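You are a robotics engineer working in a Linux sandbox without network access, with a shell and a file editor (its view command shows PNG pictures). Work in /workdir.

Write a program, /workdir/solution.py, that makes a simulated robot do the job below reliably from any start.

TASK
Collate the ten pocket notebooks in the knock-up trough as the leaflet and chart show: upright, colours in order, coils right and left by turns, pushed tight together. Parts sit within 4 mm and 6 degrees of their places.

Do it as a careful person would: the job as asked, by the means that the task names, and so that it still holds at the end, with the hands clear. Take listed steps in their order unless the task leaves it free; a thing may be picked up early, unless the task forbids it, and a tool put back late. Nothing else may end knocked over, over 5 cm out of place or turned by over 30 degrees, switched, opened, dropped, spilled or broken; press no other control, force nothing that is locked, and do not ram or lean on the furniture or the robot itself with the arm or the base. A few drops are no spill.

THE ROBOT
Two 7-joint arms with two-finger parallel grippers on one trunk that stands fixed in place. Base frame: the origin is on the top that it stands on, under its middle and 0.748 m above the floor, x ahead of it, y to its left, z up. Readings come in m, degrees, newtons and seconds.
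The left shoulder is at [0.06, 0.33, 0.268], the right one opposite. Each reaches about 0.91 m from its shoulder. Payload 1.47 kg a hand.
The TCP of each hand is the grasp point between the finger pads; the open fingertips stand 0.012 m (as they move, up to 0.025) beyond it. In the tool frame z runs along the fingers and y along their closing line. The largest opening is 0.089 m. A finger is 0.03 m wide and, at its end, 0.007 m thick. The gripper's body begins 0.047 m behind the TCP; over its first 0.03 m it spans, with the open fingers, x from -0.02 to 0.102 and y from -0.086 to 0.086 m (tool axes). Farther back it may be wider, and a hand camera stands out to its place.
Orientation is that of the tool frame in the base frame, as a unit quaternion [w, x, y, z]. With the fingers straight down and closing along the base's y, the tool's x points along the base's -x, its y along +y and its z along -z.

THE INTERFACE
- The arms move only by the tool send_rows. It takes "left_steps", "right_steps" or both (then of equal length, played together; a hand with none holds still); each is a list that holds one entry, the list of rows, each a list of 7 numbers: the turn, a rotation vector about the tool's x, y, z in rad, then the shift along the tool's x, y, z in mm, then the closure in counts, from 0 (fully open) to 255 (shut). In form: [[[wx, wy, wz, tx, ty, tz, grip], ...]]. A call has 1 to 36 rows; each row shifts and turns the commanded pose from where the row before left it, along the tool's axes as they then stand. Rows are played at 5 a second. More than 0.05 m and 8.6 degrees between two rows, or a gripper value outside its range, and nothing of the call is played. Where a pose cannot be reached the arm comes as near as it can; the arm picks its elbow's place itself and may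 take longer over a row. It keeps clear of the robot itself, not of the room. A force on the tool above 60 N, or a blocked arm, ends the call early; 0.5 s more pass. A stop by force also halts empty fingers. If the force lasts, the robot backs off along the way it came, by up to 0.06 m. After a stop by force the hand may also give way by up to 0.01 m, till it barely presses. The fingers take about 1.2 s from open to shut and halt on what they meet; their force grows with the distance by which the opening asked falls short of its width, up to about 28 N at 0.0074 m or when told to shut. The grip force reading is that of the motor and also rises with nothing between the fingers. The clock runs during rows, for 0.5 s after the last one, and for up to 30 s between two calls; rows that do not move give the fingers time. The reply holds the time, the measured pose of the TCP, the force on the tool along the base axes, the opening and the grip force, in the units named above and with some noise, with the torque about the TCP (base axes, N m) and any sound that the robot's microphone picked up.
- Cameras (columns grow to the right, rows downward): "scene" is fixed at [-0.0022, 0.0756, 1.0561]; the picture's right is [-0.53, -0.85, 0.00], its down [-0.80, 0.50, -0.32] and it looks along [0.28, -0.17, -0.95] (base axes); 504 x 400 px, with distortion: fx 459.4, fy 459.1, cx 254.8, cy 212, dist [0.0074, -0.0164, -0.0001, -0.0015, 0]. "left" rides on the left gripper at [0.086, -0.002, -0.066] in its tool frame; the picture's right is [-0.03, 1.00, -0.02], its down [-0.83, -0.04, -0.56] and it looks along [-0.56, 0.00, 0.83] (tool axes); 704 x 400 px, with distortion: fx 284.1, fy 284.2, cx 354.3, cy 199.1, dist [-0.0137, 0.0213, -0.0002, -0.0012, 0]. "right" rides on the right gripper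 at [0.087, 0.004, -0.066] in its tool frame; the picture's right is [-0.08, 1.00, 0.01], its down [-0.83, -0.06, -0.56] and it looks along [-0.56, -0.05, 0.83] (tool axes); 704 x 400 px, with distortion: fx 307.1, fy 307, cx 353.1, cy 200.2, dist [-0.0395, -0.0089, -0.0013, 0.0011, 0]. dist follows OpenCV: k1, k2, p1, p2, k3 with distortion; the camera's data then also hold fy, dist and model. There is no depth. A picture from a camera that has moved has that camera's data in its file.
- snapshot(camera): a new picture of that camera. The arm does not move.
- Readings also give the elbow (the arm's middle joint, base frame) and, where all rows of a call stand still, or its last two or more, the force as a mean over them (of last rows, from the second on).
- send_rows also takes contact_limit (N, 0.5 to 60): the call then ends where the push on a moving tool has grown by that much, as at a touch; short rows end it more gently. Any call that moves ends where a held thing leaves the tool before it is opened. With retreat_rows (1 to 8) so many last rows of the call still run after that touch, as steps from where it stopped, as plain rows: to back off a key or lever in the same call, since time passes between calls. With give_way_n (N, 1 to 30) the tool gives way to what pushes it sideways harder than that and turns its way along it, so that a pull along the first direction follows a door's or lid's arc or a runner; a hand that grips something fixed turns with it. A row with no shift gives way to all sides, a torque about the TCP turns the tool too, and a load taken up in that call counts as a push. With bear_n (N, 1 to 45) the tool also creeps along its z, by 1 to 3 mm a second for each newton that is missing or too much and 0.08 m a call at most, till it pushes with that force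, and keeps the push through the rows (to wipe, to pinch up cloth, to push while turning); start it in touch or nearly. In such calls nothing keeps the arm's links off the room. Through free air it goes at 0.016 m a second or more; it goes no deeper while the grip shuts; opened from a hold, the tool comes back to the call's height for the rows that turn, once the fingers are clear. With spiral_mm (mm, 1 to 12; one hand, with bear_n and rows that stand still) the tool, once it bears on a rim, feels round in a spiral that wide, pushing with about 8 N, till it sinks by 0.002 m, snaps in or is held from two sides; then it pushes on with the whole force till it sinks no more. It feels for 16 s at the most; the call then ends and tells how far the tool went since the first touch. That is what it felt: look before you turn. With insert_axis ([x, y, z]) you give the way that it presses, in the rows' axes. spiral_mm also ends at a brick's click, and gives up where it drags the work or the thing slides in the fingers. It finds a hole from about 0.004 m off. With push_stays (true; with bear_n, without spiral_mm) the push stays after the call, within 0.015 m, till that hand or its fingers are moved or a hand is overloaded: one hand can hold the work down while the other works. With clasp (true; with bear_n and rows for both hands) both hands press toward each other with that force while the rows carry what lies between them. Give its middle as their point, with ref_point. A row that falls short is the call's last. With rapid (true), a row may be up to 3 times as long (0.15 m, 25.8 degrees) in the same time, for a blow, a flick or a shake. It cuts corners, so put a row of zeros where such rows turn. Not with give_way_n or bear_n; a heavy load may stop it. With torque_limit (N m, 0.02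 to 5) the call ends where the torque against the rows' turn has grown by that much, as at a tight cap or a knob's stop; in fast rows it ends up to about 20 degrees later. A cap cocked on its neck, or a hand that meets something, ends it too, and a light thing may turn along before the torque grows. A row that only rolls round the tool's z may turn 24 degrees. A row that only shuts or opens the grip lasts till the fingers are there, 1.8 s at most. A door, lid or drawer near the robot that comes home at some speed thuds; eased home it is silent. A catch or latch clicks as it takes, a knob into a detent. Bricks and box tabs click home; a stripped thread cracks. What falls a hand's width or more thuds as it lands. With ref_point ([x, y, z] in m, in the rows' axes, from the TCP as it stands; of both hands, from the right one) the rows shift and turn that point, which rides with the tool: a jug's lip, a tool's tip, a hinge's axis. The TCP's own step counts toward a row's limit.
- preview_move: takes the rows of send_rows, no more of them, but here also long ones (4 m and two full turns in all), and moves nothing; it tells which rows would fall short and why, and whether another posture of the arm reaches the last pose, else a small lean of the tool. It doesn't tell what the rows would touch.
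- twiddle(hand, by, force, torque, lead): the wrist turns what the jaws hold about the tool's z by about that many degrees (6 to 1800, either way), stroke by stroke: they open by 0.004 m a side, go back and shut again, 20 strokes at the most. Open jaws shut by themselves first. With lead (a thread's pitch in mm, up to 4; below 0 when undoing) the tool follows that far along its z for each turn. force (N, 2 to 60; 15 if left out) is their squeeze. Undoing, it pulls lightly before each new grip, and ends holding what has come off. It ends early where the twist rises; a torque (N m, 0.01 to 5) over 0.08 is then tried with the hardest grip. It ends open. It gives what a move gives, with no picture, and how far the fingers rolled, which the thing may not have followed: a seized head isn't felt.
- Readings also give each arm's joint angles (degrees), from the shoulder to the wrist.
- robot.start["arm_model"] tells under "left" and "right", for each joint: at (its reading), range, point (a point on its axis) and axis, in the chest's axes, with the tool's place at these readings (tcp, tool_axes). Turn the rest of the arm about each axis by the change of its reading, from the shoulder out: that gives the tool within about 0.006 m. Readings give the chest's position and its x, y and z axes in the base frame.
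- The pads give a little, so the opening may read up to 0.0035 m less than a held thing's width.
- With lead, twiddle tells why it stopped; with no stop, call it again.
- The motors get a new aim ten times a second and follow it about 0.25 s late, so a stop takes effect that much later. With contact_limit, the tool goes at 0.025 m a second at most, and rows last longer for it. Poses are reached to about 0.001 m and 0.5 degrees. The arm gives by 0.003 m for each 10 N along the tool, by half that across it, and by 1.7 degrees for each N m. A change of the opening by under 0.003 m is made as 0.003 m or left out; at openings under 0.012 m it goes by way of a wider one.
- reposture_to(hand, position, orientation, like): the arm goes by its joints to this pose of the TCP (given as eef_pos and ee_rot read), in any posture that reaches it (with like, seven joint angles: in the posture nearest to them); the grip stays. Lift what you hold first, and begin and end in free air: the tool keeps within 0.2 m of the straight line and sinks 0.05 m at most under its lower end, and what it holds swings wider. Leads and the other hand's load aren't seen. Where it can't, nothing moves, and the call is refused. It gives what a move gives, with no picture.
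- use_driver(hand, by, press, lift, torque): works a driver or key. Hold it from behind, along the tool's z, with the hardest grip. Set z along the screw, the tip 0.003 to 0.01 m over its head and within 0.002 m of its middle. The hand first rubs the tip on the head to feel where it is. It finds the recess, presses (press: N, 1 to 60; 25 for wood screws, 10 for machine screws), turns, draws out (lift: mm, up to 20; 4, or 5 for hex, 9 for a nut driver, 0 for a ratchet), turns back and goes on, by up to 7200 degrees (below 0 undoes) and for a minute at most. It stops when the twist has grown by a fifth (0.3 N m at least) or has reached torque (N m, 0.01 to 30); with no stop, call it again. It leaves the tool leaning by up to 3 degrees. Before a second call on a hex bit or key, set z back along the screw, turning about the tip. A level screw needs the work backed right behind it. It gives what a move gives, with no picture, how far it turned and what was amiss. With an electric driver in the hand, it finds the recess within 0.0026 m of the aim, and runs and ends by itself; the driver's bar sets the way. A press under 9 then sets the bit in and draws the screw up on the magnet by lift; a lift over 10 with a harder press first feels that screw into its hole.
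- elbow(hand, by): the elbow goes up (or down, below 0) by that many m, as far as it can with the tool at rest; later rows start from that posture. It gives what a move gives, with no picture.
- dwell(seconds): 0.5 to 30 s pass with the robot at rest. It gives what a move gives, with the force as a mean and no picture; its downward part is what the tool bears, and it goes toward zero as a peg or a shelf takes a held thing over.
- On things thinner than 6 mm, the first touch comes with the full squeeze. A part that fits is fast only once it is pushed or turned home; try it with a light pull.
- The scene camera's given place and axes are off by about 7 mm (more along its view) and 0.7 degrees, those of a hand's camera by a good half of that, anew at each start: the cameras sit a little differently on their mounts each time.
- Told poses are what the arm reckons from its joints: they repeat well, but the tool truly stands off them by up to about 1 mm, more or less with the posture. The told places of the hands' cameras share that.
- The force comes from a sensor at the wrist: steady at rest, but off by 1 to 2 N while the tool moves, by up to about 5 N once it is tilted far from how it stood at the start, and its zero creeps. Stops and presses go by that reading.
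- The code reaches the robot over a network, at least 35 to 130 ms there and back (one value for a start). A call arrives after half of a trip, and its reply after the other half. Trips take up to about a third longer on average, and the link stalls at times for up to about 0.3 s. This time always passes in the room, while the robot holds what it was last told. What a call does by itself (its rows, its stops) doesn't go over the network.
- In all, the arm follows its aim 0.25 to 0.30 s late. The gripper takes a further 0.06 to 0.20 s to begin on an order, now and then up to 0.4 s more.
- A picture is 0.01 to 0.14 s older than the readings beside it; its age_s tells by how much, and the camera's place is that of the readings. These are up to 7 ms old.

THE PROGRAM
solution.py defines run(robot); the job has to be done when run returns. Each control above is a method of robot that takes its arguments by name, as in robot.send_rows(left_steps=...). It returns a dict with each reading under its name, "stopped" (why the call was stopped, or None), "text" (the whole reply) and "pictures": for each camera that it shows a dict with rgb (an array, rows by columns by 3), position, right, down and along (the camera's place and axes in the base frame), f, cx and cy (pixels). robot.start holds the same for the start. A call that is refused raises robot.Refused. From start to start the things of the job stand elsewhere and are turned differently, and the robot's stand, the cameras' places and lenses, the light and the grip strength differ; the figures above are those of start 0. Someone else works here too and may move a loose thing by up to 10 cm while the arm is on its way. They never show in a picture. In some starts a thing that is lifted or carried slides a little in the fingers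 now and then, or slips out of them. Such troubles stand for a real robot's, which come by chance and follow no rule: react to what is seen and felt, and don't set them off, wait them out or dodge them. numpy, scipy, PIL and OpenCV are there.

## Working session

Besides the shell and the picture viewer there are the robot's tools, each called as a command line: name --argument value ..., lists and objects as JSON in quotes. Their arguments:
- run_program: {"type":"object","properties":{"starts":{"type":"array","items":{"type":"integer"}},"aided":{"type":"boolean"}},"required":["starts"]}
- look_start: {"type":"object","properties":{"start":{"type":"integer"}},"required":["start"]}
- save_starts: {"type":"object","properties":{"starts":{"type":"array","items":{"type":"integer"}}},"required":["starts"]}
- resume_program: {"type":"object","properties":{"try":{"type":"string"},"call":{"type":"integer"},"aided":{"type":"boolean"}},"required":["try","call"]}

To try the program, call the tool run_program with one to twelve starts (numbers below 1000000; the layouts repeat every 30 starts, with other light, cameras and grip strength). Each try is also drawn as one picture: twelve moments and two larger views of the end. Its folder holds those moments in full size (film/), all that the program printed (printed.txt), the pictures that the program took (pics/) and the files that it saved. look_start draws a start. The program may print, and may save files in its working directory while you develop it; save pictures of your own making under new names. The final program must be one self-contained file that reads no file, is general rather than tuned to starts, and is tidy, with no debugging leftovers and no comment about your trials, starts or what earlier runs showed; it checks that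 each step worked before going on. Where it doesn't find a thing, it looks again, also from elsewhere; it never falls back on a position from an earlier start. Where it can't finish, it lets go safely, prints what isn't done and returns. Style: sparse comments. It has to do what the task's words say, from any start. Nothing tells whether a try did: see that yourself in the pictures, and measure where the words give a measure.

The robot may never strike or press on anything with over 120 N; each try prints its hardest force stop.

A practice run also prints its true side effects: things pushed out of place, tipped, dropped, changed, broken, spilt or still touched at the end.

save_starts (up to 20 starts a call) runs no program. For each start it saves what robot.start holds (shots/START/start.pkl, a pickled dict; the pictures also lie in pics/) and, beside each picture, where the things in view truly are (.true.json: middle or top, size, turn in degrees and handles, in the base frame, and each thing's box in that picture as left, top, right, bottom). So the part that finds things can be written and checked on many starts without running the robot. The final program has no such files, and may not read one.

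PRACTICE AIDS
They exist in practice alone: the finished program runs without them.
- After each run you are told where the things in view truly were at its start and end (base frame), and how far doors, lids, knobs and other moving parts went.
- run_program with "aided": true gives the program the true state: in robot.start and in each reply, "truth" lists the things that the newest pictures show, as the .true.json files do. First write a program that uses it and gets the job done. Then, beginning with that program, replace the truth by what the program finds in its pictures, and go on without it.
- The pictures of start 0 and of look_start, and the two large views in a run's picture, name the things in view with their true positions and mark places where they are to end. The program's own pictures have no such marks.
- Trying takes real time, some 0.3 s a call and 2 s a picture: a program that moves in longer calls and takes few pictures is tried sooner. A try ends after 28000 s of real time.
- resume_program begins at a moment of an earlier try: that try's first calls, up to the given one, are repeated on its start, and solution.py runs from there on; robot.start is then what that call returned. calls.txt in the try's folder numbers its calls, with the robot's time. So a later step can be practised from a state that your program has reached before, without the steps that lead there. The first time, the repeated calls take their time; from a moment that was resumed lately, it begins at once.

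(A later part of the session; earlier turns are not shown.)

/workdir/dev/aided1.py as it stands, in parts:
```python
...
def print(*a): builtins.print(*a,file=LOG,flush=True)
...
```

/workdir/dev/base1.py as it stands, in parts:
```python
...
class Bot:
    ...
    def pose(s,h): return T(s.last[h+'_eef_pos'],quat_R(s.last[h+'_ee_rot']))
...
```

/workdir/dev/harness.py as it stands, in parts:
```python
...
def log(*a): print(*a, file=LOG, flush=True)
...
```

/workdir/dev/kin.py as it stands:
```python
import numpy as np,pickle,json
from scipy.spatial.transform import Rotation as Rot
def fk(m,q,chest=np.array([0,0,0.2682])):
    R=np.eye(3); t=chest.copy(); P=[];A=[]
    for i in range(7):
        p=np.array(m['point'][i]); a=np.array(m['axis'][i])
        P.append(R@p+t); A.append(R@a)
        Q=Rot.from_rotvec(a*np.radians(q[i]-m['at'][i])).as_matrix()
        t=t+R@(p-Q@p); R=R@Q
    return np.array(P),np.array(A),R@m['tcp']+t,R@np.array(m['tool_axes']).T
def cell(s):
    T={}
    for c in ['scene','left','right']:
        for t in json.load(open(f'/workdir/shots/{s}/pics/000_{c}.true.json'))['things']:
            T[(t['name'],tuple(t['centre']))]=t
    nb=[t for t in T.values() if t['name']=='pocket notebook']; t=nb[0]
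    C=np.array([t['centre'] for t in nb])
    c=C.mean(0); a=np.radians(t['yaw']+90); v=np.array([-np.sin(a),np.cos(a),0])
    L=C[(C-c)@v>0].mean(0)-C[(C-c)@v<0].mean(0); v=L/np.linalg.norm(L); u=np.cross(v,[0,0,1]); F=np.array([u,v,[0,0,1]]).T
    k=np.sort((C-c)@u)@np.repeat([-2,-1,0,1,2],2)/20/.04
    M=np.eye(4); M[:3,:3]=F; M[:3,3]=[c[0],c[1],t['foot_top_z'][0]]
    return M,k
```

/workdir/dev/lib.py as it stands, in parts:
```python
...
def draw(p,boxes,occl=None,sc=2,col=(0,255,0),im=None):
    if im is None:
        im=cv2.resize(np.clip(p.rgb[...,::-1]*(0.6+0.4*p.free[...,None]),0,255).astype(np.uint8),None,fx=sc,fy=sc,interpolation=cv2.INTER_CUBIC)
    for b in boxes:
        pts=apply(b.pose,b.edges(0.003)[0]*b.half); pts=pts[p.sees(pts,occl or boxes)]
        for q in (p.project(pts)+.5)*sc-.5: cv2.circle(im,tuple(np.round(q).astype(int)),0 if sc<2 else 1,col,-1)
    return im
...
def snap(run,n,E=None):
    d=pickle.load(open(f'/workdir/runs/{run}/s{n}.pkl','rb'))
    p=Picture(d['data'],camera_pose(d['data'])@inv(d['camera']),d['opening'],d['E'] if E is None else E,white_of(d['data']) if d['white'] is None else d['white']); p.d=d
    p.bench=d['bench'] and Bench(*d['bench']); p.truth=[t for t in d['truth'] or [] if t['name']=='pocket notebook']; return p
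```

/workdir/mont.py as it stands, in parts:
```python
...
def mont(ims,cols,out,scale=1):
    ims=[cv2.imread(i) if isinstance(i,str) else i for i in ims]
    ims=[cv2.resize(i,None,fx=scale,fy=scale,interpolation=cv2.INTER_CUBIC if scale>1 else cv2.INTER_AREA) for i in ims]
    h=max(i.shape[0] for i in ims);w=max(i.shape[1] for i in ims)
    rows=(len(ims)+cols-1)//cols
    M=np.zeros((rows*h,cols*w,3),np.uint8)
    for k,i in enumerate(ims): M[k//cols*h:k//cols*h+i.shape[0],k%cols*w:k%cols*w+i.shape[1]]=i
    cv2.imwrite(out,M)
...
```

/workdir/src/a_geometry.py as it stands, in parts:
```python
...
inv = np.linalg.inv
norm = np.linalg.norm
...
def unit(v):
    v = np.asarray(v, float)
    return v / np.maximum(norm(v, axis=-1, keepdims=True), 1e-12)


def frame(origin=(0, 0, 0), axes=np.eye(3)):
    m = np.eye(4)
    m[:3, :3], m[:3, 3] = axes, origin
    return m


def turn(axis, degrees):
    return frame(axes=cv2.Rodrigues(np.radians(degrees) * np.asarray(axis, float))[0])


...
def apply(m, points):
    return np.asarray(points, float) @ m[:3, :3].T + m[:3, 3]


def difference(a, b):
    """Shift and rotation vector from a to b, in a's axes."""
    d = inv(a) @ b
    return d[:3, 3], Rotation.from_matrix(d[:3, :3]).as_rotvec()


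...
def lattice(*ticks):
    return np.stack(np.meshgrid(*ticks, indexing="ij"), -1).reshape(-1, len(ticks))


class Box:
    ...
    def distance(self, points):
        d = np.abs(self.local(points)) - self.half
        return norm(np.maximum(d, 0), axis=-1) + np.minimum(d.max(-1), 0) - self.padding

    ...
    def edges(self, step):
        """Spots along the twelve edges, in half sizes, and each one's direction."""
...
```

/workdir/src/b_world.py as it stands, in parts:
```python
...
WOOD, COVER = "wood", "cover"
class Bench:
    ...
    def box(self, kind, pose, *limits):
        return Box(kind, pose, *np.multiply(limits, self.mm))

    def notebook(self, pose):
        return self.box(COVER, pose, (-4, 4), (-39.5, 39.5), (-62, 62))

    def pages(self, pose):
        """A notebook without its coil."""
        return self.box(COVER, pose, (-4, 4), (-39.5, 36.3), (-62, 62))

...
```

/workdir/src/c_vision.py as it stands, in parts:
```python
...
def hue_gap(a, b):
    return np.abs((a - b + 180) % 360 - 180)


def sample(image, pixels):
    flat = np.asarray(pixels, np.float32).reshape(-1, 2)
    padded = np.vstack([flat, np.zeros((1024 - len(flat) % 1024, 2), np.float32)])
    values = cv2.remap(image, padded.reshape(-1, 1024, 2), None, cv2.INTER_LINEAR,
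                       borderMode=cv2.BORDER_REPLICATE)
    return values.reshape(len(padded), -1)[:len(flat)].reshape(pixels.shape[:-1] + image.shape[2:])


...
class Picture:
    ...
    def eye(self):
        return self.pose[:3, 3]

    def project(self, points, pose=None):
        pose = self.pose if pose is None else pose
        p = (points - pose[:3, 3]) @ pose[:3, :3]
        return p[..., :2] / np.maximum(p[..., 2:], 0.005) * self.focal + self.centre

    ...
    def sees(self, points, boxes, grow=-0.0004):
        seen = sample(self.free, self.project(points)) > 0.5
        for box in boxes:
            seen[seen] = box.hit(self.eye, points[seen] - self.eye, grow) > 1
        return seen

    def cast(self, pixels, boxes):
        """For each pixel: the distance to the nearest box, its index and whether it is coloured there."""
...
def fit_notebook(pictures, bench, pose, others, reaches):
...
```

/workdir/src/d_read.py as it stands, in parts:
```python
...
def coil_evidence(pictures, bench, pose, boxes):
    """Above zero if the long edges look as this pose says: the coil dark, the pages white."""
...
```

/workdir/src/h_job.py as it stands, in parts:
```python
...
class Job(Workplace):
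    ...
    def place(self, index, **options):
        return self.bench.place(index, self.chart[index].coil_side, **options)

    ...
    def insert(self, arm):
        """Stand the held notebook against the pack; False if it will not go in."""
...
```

View /workdir/v/a.png

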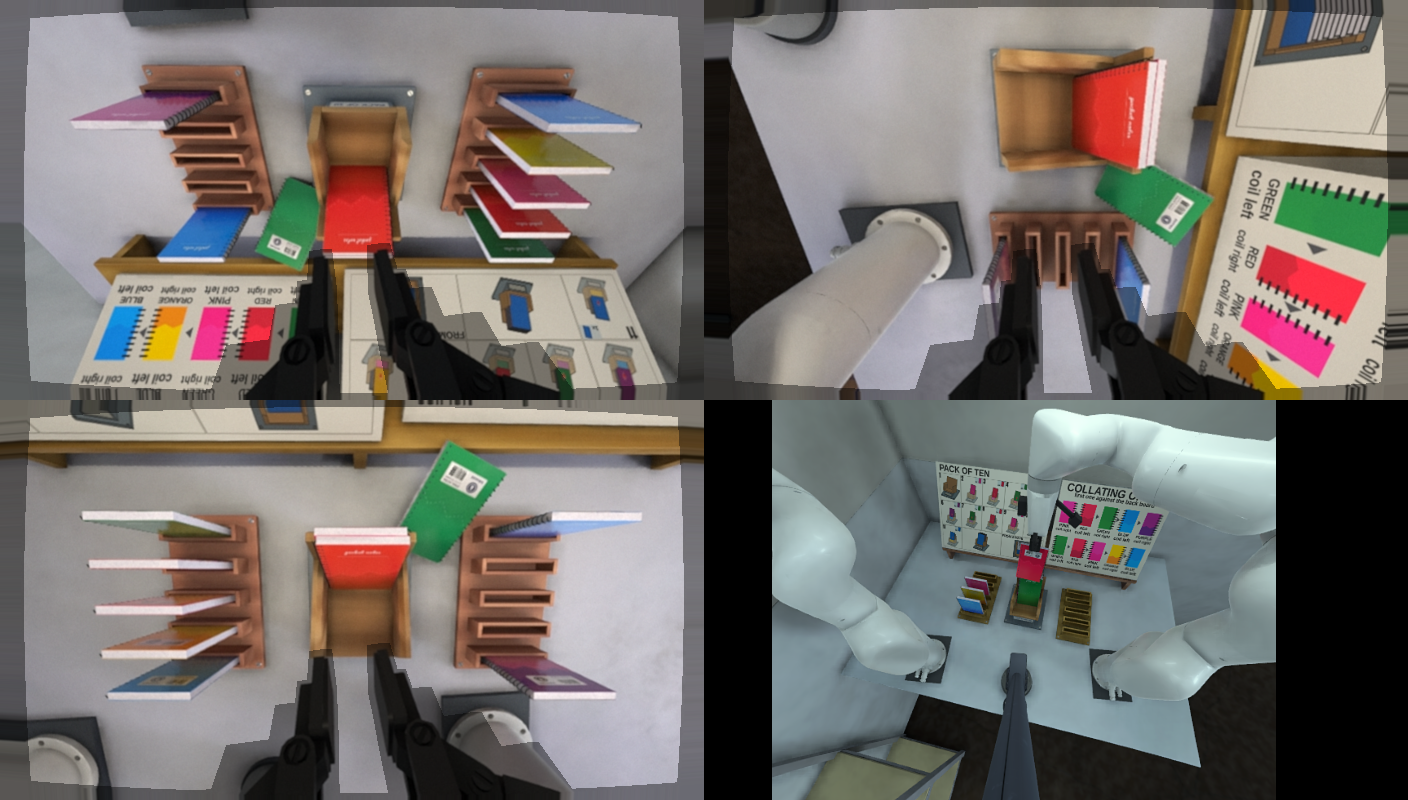

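```bash
cd /workdir; python3 - <<'E'
import sys; sys.path.insert(0,'dev')
from lib import *
import kin
p=snap('012_start43',8); b=p.bench
print(apply(inv(b.pose),[0.321,-0.019,0.256])*1000, apply(inv(b.pose),(b.place(6,-1,8,.003)@frame((b.high+.025)*Z))[:3,3])*1000)
for s in (31,32,33,34,35,36,37,38,40,41,43,14):
    b=snap(f'012_start{s}',7).bench; C,k=kin.cell(s%30); print(s,np.concatenate(difference(C,b.pose))[[0,1,2,5]]*1000,round((b.scale-k)*1000,1),end=' | ')
    zs=[float(re.search(r'\[ *(\S+) +(\S+) +(\S+)\]',l)[3]) for l in open(f'runs/012_start{s}/log.txt') if 'force on the tool' in l and 'o 0.0 ' not in l][:10]
    print(np.round([z-apply(inv(b.pose)@b.place(min(i,9),1,8,.003),(0,0,b.high/2+.002))[2]*1000 for i,z in enumerate(zs)]))
E
grep -A1 "force on the tool" runs/012_start43/log.txt | cut -c1-110 | head -12
```

```text
[ 22.6   2.8 246.1] [ 23.5   0.  256.9]
31 [-1.1 -0.7  0.6  2.6] -3.2 | [-0. -1. -0.  0. -0.  0.  1.  1.  2. -0.]
32 [-0.9  0.1  0.2  0.1] 0.7 | [ 0. -0.  0.  1. -0. -1. -0.  0. -0.  1.]
33 [-1.4 -0.4  1.5  0. ] 0.2 | [-0. -0.  1. 54. 54.  0. -0. -6. -6. -6.]
34 [-0.7 -0.5  1.3 -1.1] 0.3 | [-0. -0.  4.  3. -0. -1.  0. -0.]
35 [ 1.2 -0.1  0.1 -0.6] 2.2 | [ 1.  1.  1. 48. 54.  2. -5. -6. -6. -6.]
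36 [-1.2  0.4 -0.1 -1. ] -2.6 | [ 1.  0. -0. -0. -0. -1. -1. -0.  1. -0.]
37 [ 1.5 -0.1 -0.2  1.2] -1.2 | [ 1. -0.  1.  0.  1. -0. -1.  0. -0.  0.]
38 [-1.3  0.5  0.   2.2] -2.6 | [ 1. -0.]
40 [ 1.8 -0.1  0.3  2.5] 1.1 | [ 1.  0. -0.  1. -1.  0.  1.  1. -1.  0.]
41 [-1.6 -0.4  0.8 -3. ] -1.7 | [ 6. -0.  0.  1.  0.  5.  7.  1. -0.  0.]
43 [ 0.9 -1.1  0.9 -1.2] -0.2 | [ 1. 54.  4. -3. -3.  0. -3. 48. 53. 28.]
14 [ 1.4 -0.6 -0.1 -3.3] 1.0 | [0.]
28 send_r r 49.1 [ 54.   1. 152.] [ 34.   2.   8. 126.  10.  61. 134.] F [0.1, -0.5, 0.9] o 0.0088 stopped in 
29 send_r r 50.2 [ 58.   0. 152.] [ 33.   2.   8. 125.  10.  61. 134.] F [-0.1, 0.0, -0.4] o 0.0088 
--
46 send_r r 75.0 [ 57.   1. 208.] [ 38.  -2.   3. 120.  10.  70. -46.] F [-0.1, 0.9, 0.2] o 0.0088 stopped in 
47 send_r r 75.8 [ 61.   4. 226.] [ 38.  -2.   3. 116.   9.  74. -45.] F [-0.1, 0.1, -0.9] o 0.0088 
48 send_r r 79.6 [ 48.   5. 161.] [ 38.   0.   4. 125.  10.  62. -45.] F [0.0, -0.4, 0.5] o 0.0088 stopped in 
49 send_r r 80.6 [ 51.   5. 160.] [ 38.   1.   4. 125.  10.  62. -46.] F [-0.8, -1.5, -0.6] o 0.0088 
--
66 send_r r 107.7 [ 38.   0. 157.] [ 38.  -1.   6. 127.  11.  62. 135.] F [0.3, -0.1, 1.1] o 0.0088 stopped in
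67 send_r r 108.8 [ 41.  -1. 157.] [ 38.  -0.   5. 127.  11.  62. 135.] F [-0.4, 0.1, -0.4] o 0.0088 
--
84 send_r r 137.0 [ 30.  -0. 160.] [ 40.  -2.   4. 128.  11.  62. -44.] F [0.5, -0.5, 0.9] o 0.0088 stopped in
```

```bash
cd /workdir; python3 - <<'E'
import sys; sys.path.insert(0,'dev')
from lib import *
np.set_printoptions(precision=0)
prof={0:[],1:[]}; py={0:[],1:[]}
for run in ('012_start31','012_start32','012_start40'):
  for k in range(10):
    p=snap(run,7+k); b=p.bench; P=b.place(k,1 if k%2 else -1)
    N,q=fit_notebook([p],b,P,b.fixtures+[b.notebook(b.place(i,1)) for i in range(k)],(5,4,3,2,2))
    g=lattice([-4 if k%2 else 4],np.arange(-40,41,2),np.arange(20,62,1.5))
    im=sample(p.rgb,p.project(apply(N,g*b.mm))).min(1).reshape(41,-1)/p.brightness*100
    prof[k%2].append(im[13:27].mean(0)); py[k%2].append(im[:,14:19].mean(1) if k%2 else im[:,6:16].mean(1))
print(np.arange(20,62,1.5))
for k in (0,1): print(np.mean(prof[k],0)); print(np.mean(py[k],0))
E
```

```text
[20. 22. 23. 24. 26. 28. 29. 30. 32. 34. 35. 36. 38. 40. 41. 42. 44. 46. 47. 48. 50. 52. 53. 54. 56. 58. 59. 60.]
[ 23.  23.  24.  25.  32.  70.  97.  91.  92.  90.  95.  94.  84.  84.  90.  92.  86.  92. 103.  76.  33.  22.  21.  21.  22.  22.  22.  23.]
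[ 54.  31.  25.  25.  25.  25.  30.  71. 108.  97.  84.  83.  84.  88.  89.  88.  85.  87.  93. 108. 107. 107. 103.  86.  74.  80.  78.  76.  90. 105. 104.  64.  27.  25.  25.  25.  25.  26.  42.
  59.  22.]
[20. 21. 21. 21. 22. 22. 22. 23. 23. 23. 23. 23. 25. 27. 27. 23. 27. 45. 68. 63. 42. 28. 20. 18. 17. 17. 17. 20.]
[34. 23. 21. 22. 22. 22. 21. 21. 22. 23. 23. 27. 37. 39. 38. 36. 38. 36. 30. 35. 39. 39. 39. 38. 38. 40. 51. 36. 22. 22. 22. 21. 20. 20. 19. 19. 19. 21. 31. 36. 14.]
```

```bash
cd /workdir; cat > src/e_search.py <<'E'
# ---------------------------------------------------------------- a notebook astray

class Search:
    """Looks for one notebook by its hues, in pictures of a scene that is otherwise known."""

    def __init__(self, pictures, bench, hues, boxes):
        self.pictures, self.bench, self.boxes = pictures, bench, boxes
        hue, saturation = lattice(np.arange(2, 360, 4), np.arange(0.05, 1, 0.1)).T
        cover = np.exp(-0.5 * (hue_gap(hue[:, None], hues).min(1) / (16 - 9 * saturation)) ** 2)
        cover *= np.clip(saturation - 0.2, 0, 0.6)
        cover = 0.85 * cover / cover.sum() + 0.15 * (saturation < 0.2) / np.sum(saturation < 0.2)
        self.evidence, self.depth = zip(*[self.weigh(picture, cover) for picture in pictures])
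        self.spots = lattice([0], np.linspace(-35, 32, 8), np.linspace(-57, 57, 12)) * bench.mm

    def weigh(self, picture, cover):
        """Per second pixel: the log odds of the cover against what should show there, and its distance."""
        rows, columns = picture.hue[::2, ::2].shape
        depth, index, _ = picture.cast(2.0 * lattice(range(rows), range(columns))[:, ::-1], self.boxes)
        bins = (picture.hue // 4 % 90 * 10 + picture.saturation * 10)[::2, ::2].astype(int).ravel()
        kinds = [box.kind for box in self.boxes]
        groups = np.array([i if kind == COVER else kinds.index(kind) for i, kind in enumerate(kinds)])[index]
        usual = np.zeros((rows, columns))
        for group in np.unique(groups):
            mine = groups == group
            shares = np.bincount(bins[mine], minlength=len(cover)) / mine.sum()
            if kinds[group] not in (COVER, WOOD, "boards"):
                shares = np.tile((0.8, 0.15, 0.04, 0.01, 0, 0, 0, 0, 0, 0), 90) / 90
            near = cv2.dilate(mine.reshape(rows, columns).astype(np.uint8), np.ones((3, 3)))
            usual = np.maximum(usual, near * shares[bins].reshape(rows, columns))
        odds = np.log((cover[bins].reshape(rows, columns) + 0.0003) / (usual + 0.0003))
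        return (np.float32(np.clip(odds, -2, 2) * picture.free[::2, ::2]), np.float32(depth.reshape(rows, columns)))

    def at(self, view, points):
        picture = self.pictures[view]
        pixels = picture.project(points) / 2
        return sample(self.evidence[view], pixels) * (
            norm(points - picture.eye, axis=-1) < sample(self.depth[view], pixels) + 0.004)

    def score(self, poses):
        """The evidence on each pose's covers, as a mean over the pictures."""
        total = 0
        flat = self.spots @ poses[:, :3, :3].transpose(0, 2, 1) + poses[:, None, :3, 3]
        for view, picture in enumerate(self.pictures):
            sight = picture.eye - poses[:, :3, 3]
            area = np.sum(sight * poses[:, :3, 0], 1) / np.maximum(norm(sight, axis=1), 0.15) ** 3 * 0.09
            points = flat + np.sign(area)[:, None, None] * poses[:, None, :3, 0] * self.bench.thick / 2
            total = total + np.abs(area) * self.at(view, points).mean(1)
        return total / len(self.pictures)

    def best_pose(self, middles):
        """Breed poses from the likeliest of these middles, then fit the best to the edges."""
        random, count = np.random.default_rng(0), 1500
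        votes = sum(self.at(view, middles) for view in range(len(self.pictures)))
        poses = np.tile(np.eye(4), (3 * count, 1, 1))
        poses[:, :3, 3] = random.choice(middles[np.argsort(-votes)[:150]], len(poses))
        poses[:, :3, :3] = Rotation.from_quat(random.normal(size=(len(poses), 4))).as_matrix()
        for spread, kept in zip(np.geomspace(0.012, 0.001, 24), np.geomspace(300, 20, 24).astype(int)):
            best = poses[np.argsort(-self.score(poses))[:kept]]
            steps = random.normal(size=(count, 6)) * spread * random.uniform(0.2, 1.2, (count, 1))
            steps[::10, 3] = random.uniform(-0.1, 0.1, count // 10)
            changes = np.tile(np.eye(4), (count, 1, 1))
            changes[:, :3, 3], changes[:, :3, :3] = steps[:, :3], Rotation.from_rotvec(18 * steps[:, 3:]).as_matrix()
            poses = np.vstack([best, random.choice(best, count) @ changes])
        return self.refine(best[0], (7, 5, 4, 3, 2, 2))

    def refine(self, pose, reaches=(5, 4, 3, 2, 2)):
        """The pose fitted to the edges and turned the right way round, or None if nothing is there."""
        pose, self.support = fit_notebook(self.pictures, self.bench, pose, self.boxes, reaches)
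        if self.score(pose[None])[0] < 0.02:
            return None
        middle = frame(-1.6 * self.bench.mm * Y)
        return max((pose @ middle @ turn(axis, 180) @ inv(middle) for axis in (0 * X, X, Y, Z)), key=self.marks)

    def marks(self, pose):
        """How well the title on the front, the label on the back and the coil bear this pose out."""
        heights = np.arange(-56.0, 56.1, 1.5)
        total = coil_evidence(self.pictures, self.bench, pose, self.boxes)
        for picture in self.pictures:
            square = unit(picture.eye - pose[:3, 3]) @ pose[:3, 0]
            mark = 0.5 * (np.abs(heights - 38) < 10) if square > 0 else 0.3 * (np.abs(heights - 47.5) < 2.5)
            spots = lattice([4 * np.sign(square)], np.arange(-14, 13, 2), heights)
            points = apply(pose, spots * self.bench.mm)
            seen = picture.sees(points, self.boxes, 0.001).reshape(-1, len(heights)).all(0)
            rgb = sample(picture.rgb, picture.project(points)).reshape(-1, len(heights), 3).mean(0)
            if seen.sum() > 10:
                pale = rgb.min(1) / rgb.max(1)
                total += square ** 2 * np.sum((mark * (2 * (pale - np.percentile(pale[seen], 30)) - mark))[seen])
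        return total


E
cat > dev/t6.py <<'E'
from lib import *
import time
def test(pics,b,hues,boxes,name):
    t=time.time(); S=Search(pics,b,hues,boxes); t1=time.time()
    P=S.best_pose(apply(b.pose,lattice(np.arange(-.35,.25,.01),np.arange(-.5,.5,.01),np.arange(-.004,.15,.012))))
    if P is None: print(name,'none'); return []
    tr=min([t for p in pics for t in p.truth if t['name']=='pocket notebook'],key=lambda t:norm(t['centre']-P[:3,3]))
    print(name,(P[:3,3]-tr['centre'])*1000,tr['tilt'],round(np.degrees(np.arccos(P[2,2]))),round(S.support,2),S.score(P[None])*100,np.array([S.marks(P@turn(a,180)) for a in (0*X,X,Y,Z)]),round(t1-t,1),round(time.time()-t1,1))
    return [draw(pics[0],[b.pages(P)],boxes+[b.pages(P)],sc=1)[::2,::2]]+[cv2.cvtColor((e*60+128).astype(np.uint8),cv2.COLOR_GRAY2BGR) for e in S.evidence[:3]]
if __name__=='__main__':
    pics=[snap('012_start38',n) for n in range(9,14)]; b=pics[0].bench; bk=pics[0].d['books']
    ims=test(pics,b,[h for P,h,s in bk if not s][0],b.fixtures+b.room+[b.notebook(P) for P,h,s in bk if s],'38')
    for run,n0 in (('012_start34',15),('012_start14',8)):
        pics=[snap(run,n) for n in range(n0,n0+5)]; b=pics[0].bench; bk=pics[0].d['books']
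        ims+=test(pics,b,[h for P,h,s in bk if not s][0],b.fixtures+b.room+[b.notebook(P) for P,h,s in bk if s],run)
    mont(ims,4,'v/a.png')
E
python3 dev/t6.py
```

```text
38 [ 0.9  0.5 -1.6] 61 59 0.96 [73.1] [ 13.3 -10.2  -0.3   1.9] 1.3 1.7
012_start34 none
012_start14 [ 60.7 -32.7 -40.5] 2 100 0.62 [3.2] [ 0.5 -0.9  0.5 -0.5] 1.3 1.6
```

View /workdir/v/a.png

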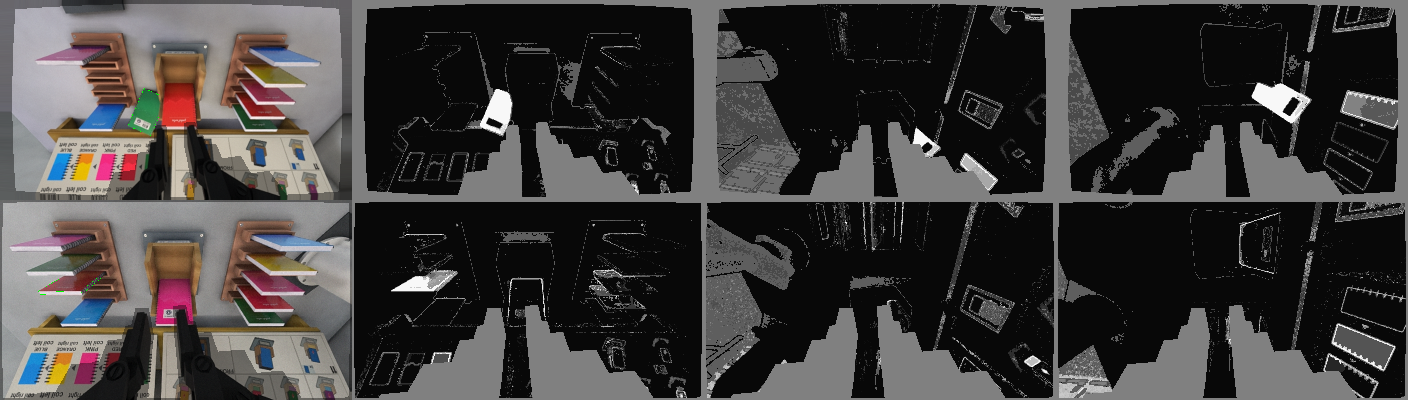

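```bash
cd /workdir && ls . src dev && cat build.sh && wc -l src/*.py && cat src/a_geometry.py src/b_world.py
```

```text
.:
__pycache__
build.sh
dev
mont.py
pics
runs
shots
solution.py
src
start0
v

dev:
aided1.py
base0.py
base1.py
ed.py
fake.py
fits.pkl
geo.py
h_photo.py
harness.py
kin.py
lib.py
shape.py
shape2.py
shape3.py
shape4.py
t1.py
t2.py
t3.py
t3b.py
t4.py
t5.py
t6.py
v1.py
v2.py
v3.py
v4.py

src:
a_geometry.py
b_world.py
c_vision.py
d_read.py
e_search.py
f_arm.py
g_plan.py
h_job.py
cd /workdir; cat src/*.py "$@" > solution.py; python3 -m py_compile solution.py && wc -l solution.py
  120 src/a_geometry.py
   86 src/b_world.py
  211 src/c_vision.py
   57 src/d_read.py
   90 src/e_search.py
  140 src/f_arm.py
  125 src/g_plan.py
  200 src/h_job.py
 1029 total
"""Collate ten pocket notebooks in the knock-up trough, in the order of the chart.

Frames (metres, 4x4 matrices):
  bench     midway between the racks, level with their plates; x to the boards, y left, z up
  trough    where floor and back board meet; x into the board, z up along it
  notebook  its middle; x from front cover to back cover, y to the coil, z to its head
"""
import collections
import functools
import itertools

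import cv2
import numpy as np
from scipy.optimize import linear_sum_assignment
from scipy.spatial.transform import Rotation

X, Y, Z = np.eye(3)
inv = np.linalg.inv
norm = np.linalg.norm


# ---------------------------------------------------------------- geometry

def unit(v):
    v = np.asarray(v, float)
    return v / np.maximum(norm(v, axis=-1, keepdims=True), 1e-12)


def frame(origin=(0, 0, 0), axes=np.eye(3)):
    m = np.eye(4)
    m[:3, :3], m[:3, 3] = axes, origin
    return m


def turn(axis, degrees):
    return frame(axes=cv2.Rodrigues(np.radians(degrees) * np.asarray(axis, float))[0])


def nudge(change):
    """The frame for a shift (3 numbers) and a rotation vector (3 more)."""
    return frame(change[:3], cv2.Rodrigues(np.array(change[3:6], float))[0])


def apply(m, points):
    return np.asarray(points, float) @ m[:3, :3].T + m[:3, 3]


def difference(a, b):
    """Shift and rotation vector from a to b, in a's axes."""
    d = inv(a) @ b
    return d[:3, 3], Rotation.from_matrix(d[:3, :3]).as_rotvec()


def between(a, b, step, degrees=8.0):
    """Poses on the straight way from a to b, b among them."""
    shift, spin = difference(a, b)
    n = int(max(norm(shift) / step, np.degrees(norm(spin)) / degrees)) + 1
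    return [a @ nudge(np.r_[shift, spin] * (i + 1) / n) for i in range(n)]


def facing(origin, z, y):
    """The frame with this z axis whose y axis is as near to `y` as can be."""
    x = unit(np.cross(y, z))
    return frame(origin, np.array([x, np.cross(unit(z), x), unit(z)]).T)


def lattice(*ticks):
    return np.stack(np.meshgrid(*ticks, indexing="ij"), -1).reshape(-1, len(ticks))


class Box:
    def __init__(self, kind, pose, xs, ys, zs, padding=0.0):
        limits = np.sort(np.array([xs, ys, zs], float))
        self.kind, self.padding = kind, padding
        self.pose = pose @ frame(limits.mean(1))
        self.half = (limits[:, 1] - limits[:, 0]) / 2

    def local(self, points):
        return (points - self.pose[:3, 3]) @ self.pose[:3, :3]

    def distance(self, points):
        d = np.abs(self.local(points)) - self.half
        return norm(np.maximum(d, 0), axis=-1) + np.minimum(d.max(-1), 0) - self.padding

    def hit(self, origin, rays, grow=0.0):
        """How many ray lengths away each ray enters the box."""
        o, d = self.local(origin), rays @ self.pose[:3, :3] + 1e-12
        a, b = (-self.half - grow - o) / d, (self.half + grow - o) / d
        near, far = np.minimum(a, b).max(-1), np.maximum(a, b).min(-1)
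        return np.where((near < far) & (near > 0), near, np.inf)

    def edges(self, step):
        """Spots along the twelve edges, in half sizes, and each one's direction."""
        spots, directions = [], []
        for axis in range(3):
            n = max(1, round(2 * self.half[axis] / step))
            ticks = [(-1, 1)] * 3
            ticks[axis] = (np.arange(n) + 0.5) * 2 / n - 1
            spots.append(lattice(*ticks))
            directions += [np.eye(3)[axis]] * 4 * n
        return np.vstack(spots), np.array(directions)

    def skin(self, step):
        points = lattice(*[np.linspace(-1, 1, int(2 * h / step) + 2) for h in self.half])
        return apply(self.pose, points[np.abs(points).max(1) == 1] * self.half)


def on_boxes(boxes, owner, spots):
    poses, halves = np.array([box.pose for box in boxes])[owner], np.array([box.half for box in boxes])[owner]
    return np.einsum("nij,nj->ni", poses[:, :3, :3], spots * halves) + poses[:, :3, 3]


def clearance(points, boxes, radii=0.0):
    """The least distance from the balls to the boxes; exact up to 0.05 m."""
    middle = points.mean(0)
    spread = np.max(norm(points - middle, axis=1) + radii) + 0.05
    return min([np.min(box.distance(points) - radii) for box in boxes
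                if box.distance(middle) < spread] + [0.05])


# ---------------------------------------------------------------- shapes

RACK_Y = 0.2
SLOTS_X = (-80, -40, 0, 40, 80)
TROUGH_TILT = 20.0
CHART_TILT = 35.5
WOOD, COVER = "wood", "cover"


class Bench:
    """The fixtures and the room. Sizes are in mm at scale 1; pose and scale are measured."""

    def __init__(self, pose, scale):
        self.pose, self.scale = pose, scale
        self.mm = mm = scale / 1000
        self.thick, self.wide, self.high = 8 * mm, 79 * mm, 124 * mm
        self.trough = pose @ frame((29.5 * mm, 0, 13.3 * mm)) @ turn(Y, TROUGH_TILT)
        self.fixtures = [self.box("steel", pose, (-86, 86), (-70.8, 70.8), (-8, -5.5)),
                         self.box(WOOD, self.trough, (0, 10), (-50.8, 50.8), (-9.5, 97.9)),
                         self.box(WOOD, self.trough, (-104.2, 0), (-41.2, 41.2), (-9.5, 0))]
        for side in (1, -1):
            rack = pose @ frame((0, side * RACK_Y, 0))
            self.fixtures += [self.box(WOOD, self.trough, (-104.2, 0), (side * 46.2, side * 51.2), (-9.5, 52.4)),
                              self.box(WOOD, self.trough, (-104.2, 0), (side * 41.2, side * 48), (0, 44)),
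                              self.box(WOOD, rack, (-105.8, 105.8), (-59, 59), (-9.6, -0.7))]
            self.fixtures += [self.box(WOOD, rack, (x - 9.6, x + 9.6), (-46, 46), (0, 31)) for x in SLOTS_X]
        self.boards = pose @ frame((0.165, 0, 0.062)) @ turn(Y, CHART_TILT)
        self.room = [self.box("steel", pose, (-62, 25), (-42, 42), (-4, 8)),
                     self.box("steel", pose, (-62, -25), (-42, 42), (8, 28)),
                     Box("table", pose, (-1, 1), (-1, 1), (-0.1, -10 * mm)),
                     Box("boards", pose, (0.155, 0.4), (-0.44, 0.44), (0.04, 0.075)),
                     Box("boards", self.boards, (0, 0.03), (-0.43, 0.43), (0.015, 0.36)),
                     Box("wall", pose, (0.41, 0.6), (-2, 2), (-1, 2)),
                     Box("wall", pose, (-2, 2), (0.595, 0.8), (-1, 2))]
        self.room += [Box("boards", pose, (0.165, 0.4), (y - 0.012, y + 0.012), (-0.01, 0.04))
                      for y in (-0.42, 0, 0.42)]

    def box(self, kind, pose, *limits):
        return Box(kind, pose, *np.multiply(limits, self.mm))

    def notebook(self, pose):
        return self.box(COVER, pose, (-4, 4), (-39.5, 39.5), (-62, 62))

    def pages(self, pose):
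        """A notebook without its coil."""
        return self.box(COVER, pose, (-4, 4), (-39.5, 36.3), (-62, 62))

    def slot(self, index, lean=0.0):
        """A notebook's pose in a slot, coil left; the left rack's come first."""
        pivot = frame((SLOTS_X[index % 5] * self.mm, RACK_Y if index < 5 else -RACK_Y, 15 * self.mm))
        return self.pose @ pivot @ turn(Y, lean) @ frame((0, 0, 47 * self.mm))

    def place(self, index, coil_side, lean=0.0, gap=0.0):
        """A notebook's place in the pack; with `lean`, tipped forward on its front foot."""
        foot = self.trough @ frame((-(index + 1) * self.thick - gap, 0, 0))
        return foot @ turn(Y, -lean) @ frame((self.thick / 2, 0, self.high / 2)) @ turn(Z, 90 - 90 * coil_side)


def fingertip(opening):
    """How far the fingertips stand beyond the TCP."""
    return np.sqrt(0.055 ** 2 - (opening / 2 - 0.009) ** 2) - 0.030


def finger_boxes(tool, opening):
    tip, y = fingertip(opening), opening / 2
    parts = ((0.015, 0.007, 0, 0.018), (0.015, 0.011, 0.018, 0.029), (0.015, 0.019, 0.029, 0.042),
             (0.014, 0.034, 0.042, 0.066), (0.008, 0.053 - 0.09 * opening, 0.052, 0.09))
    return [Box("robot", tool, (-x, x), (side * y, side * (y + thick)), (tip - a, tip - b))
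            for side in (1, -1) for x, thick, a, b in parts]


def body_boxes(tool):
    """The gripper's housing, its plug, the camera's bracket and the camera."""
    parts = (((-0.029, 0.029), 0.054, (-0.08, -0.044)), ((-0.038, 0.038), 0.054, (-0.175, -0.08)),
             ((-0.06, -0.038), 0.022, (-0.117, -0.076)), ((0.038, 0.07), 0.01, (-0.125, -0.083)),
             ((0.07, 0.122), 0.024, (-0.099, -0.051)))
    return [Box("robot", tool, xs, (-y, y), zs) for xs, y, zs in parts]


@functools.lru_cache(None)
def hand_skin(opening):
    """Points all over the hand, in the tool's frame."""
    return np.vstack([box.skin(0.008) for box in finger_boxes(np.eye(4), opening)]
                     + [box.skin(0.014) for box in body_boxes(np.eye(4))])
```

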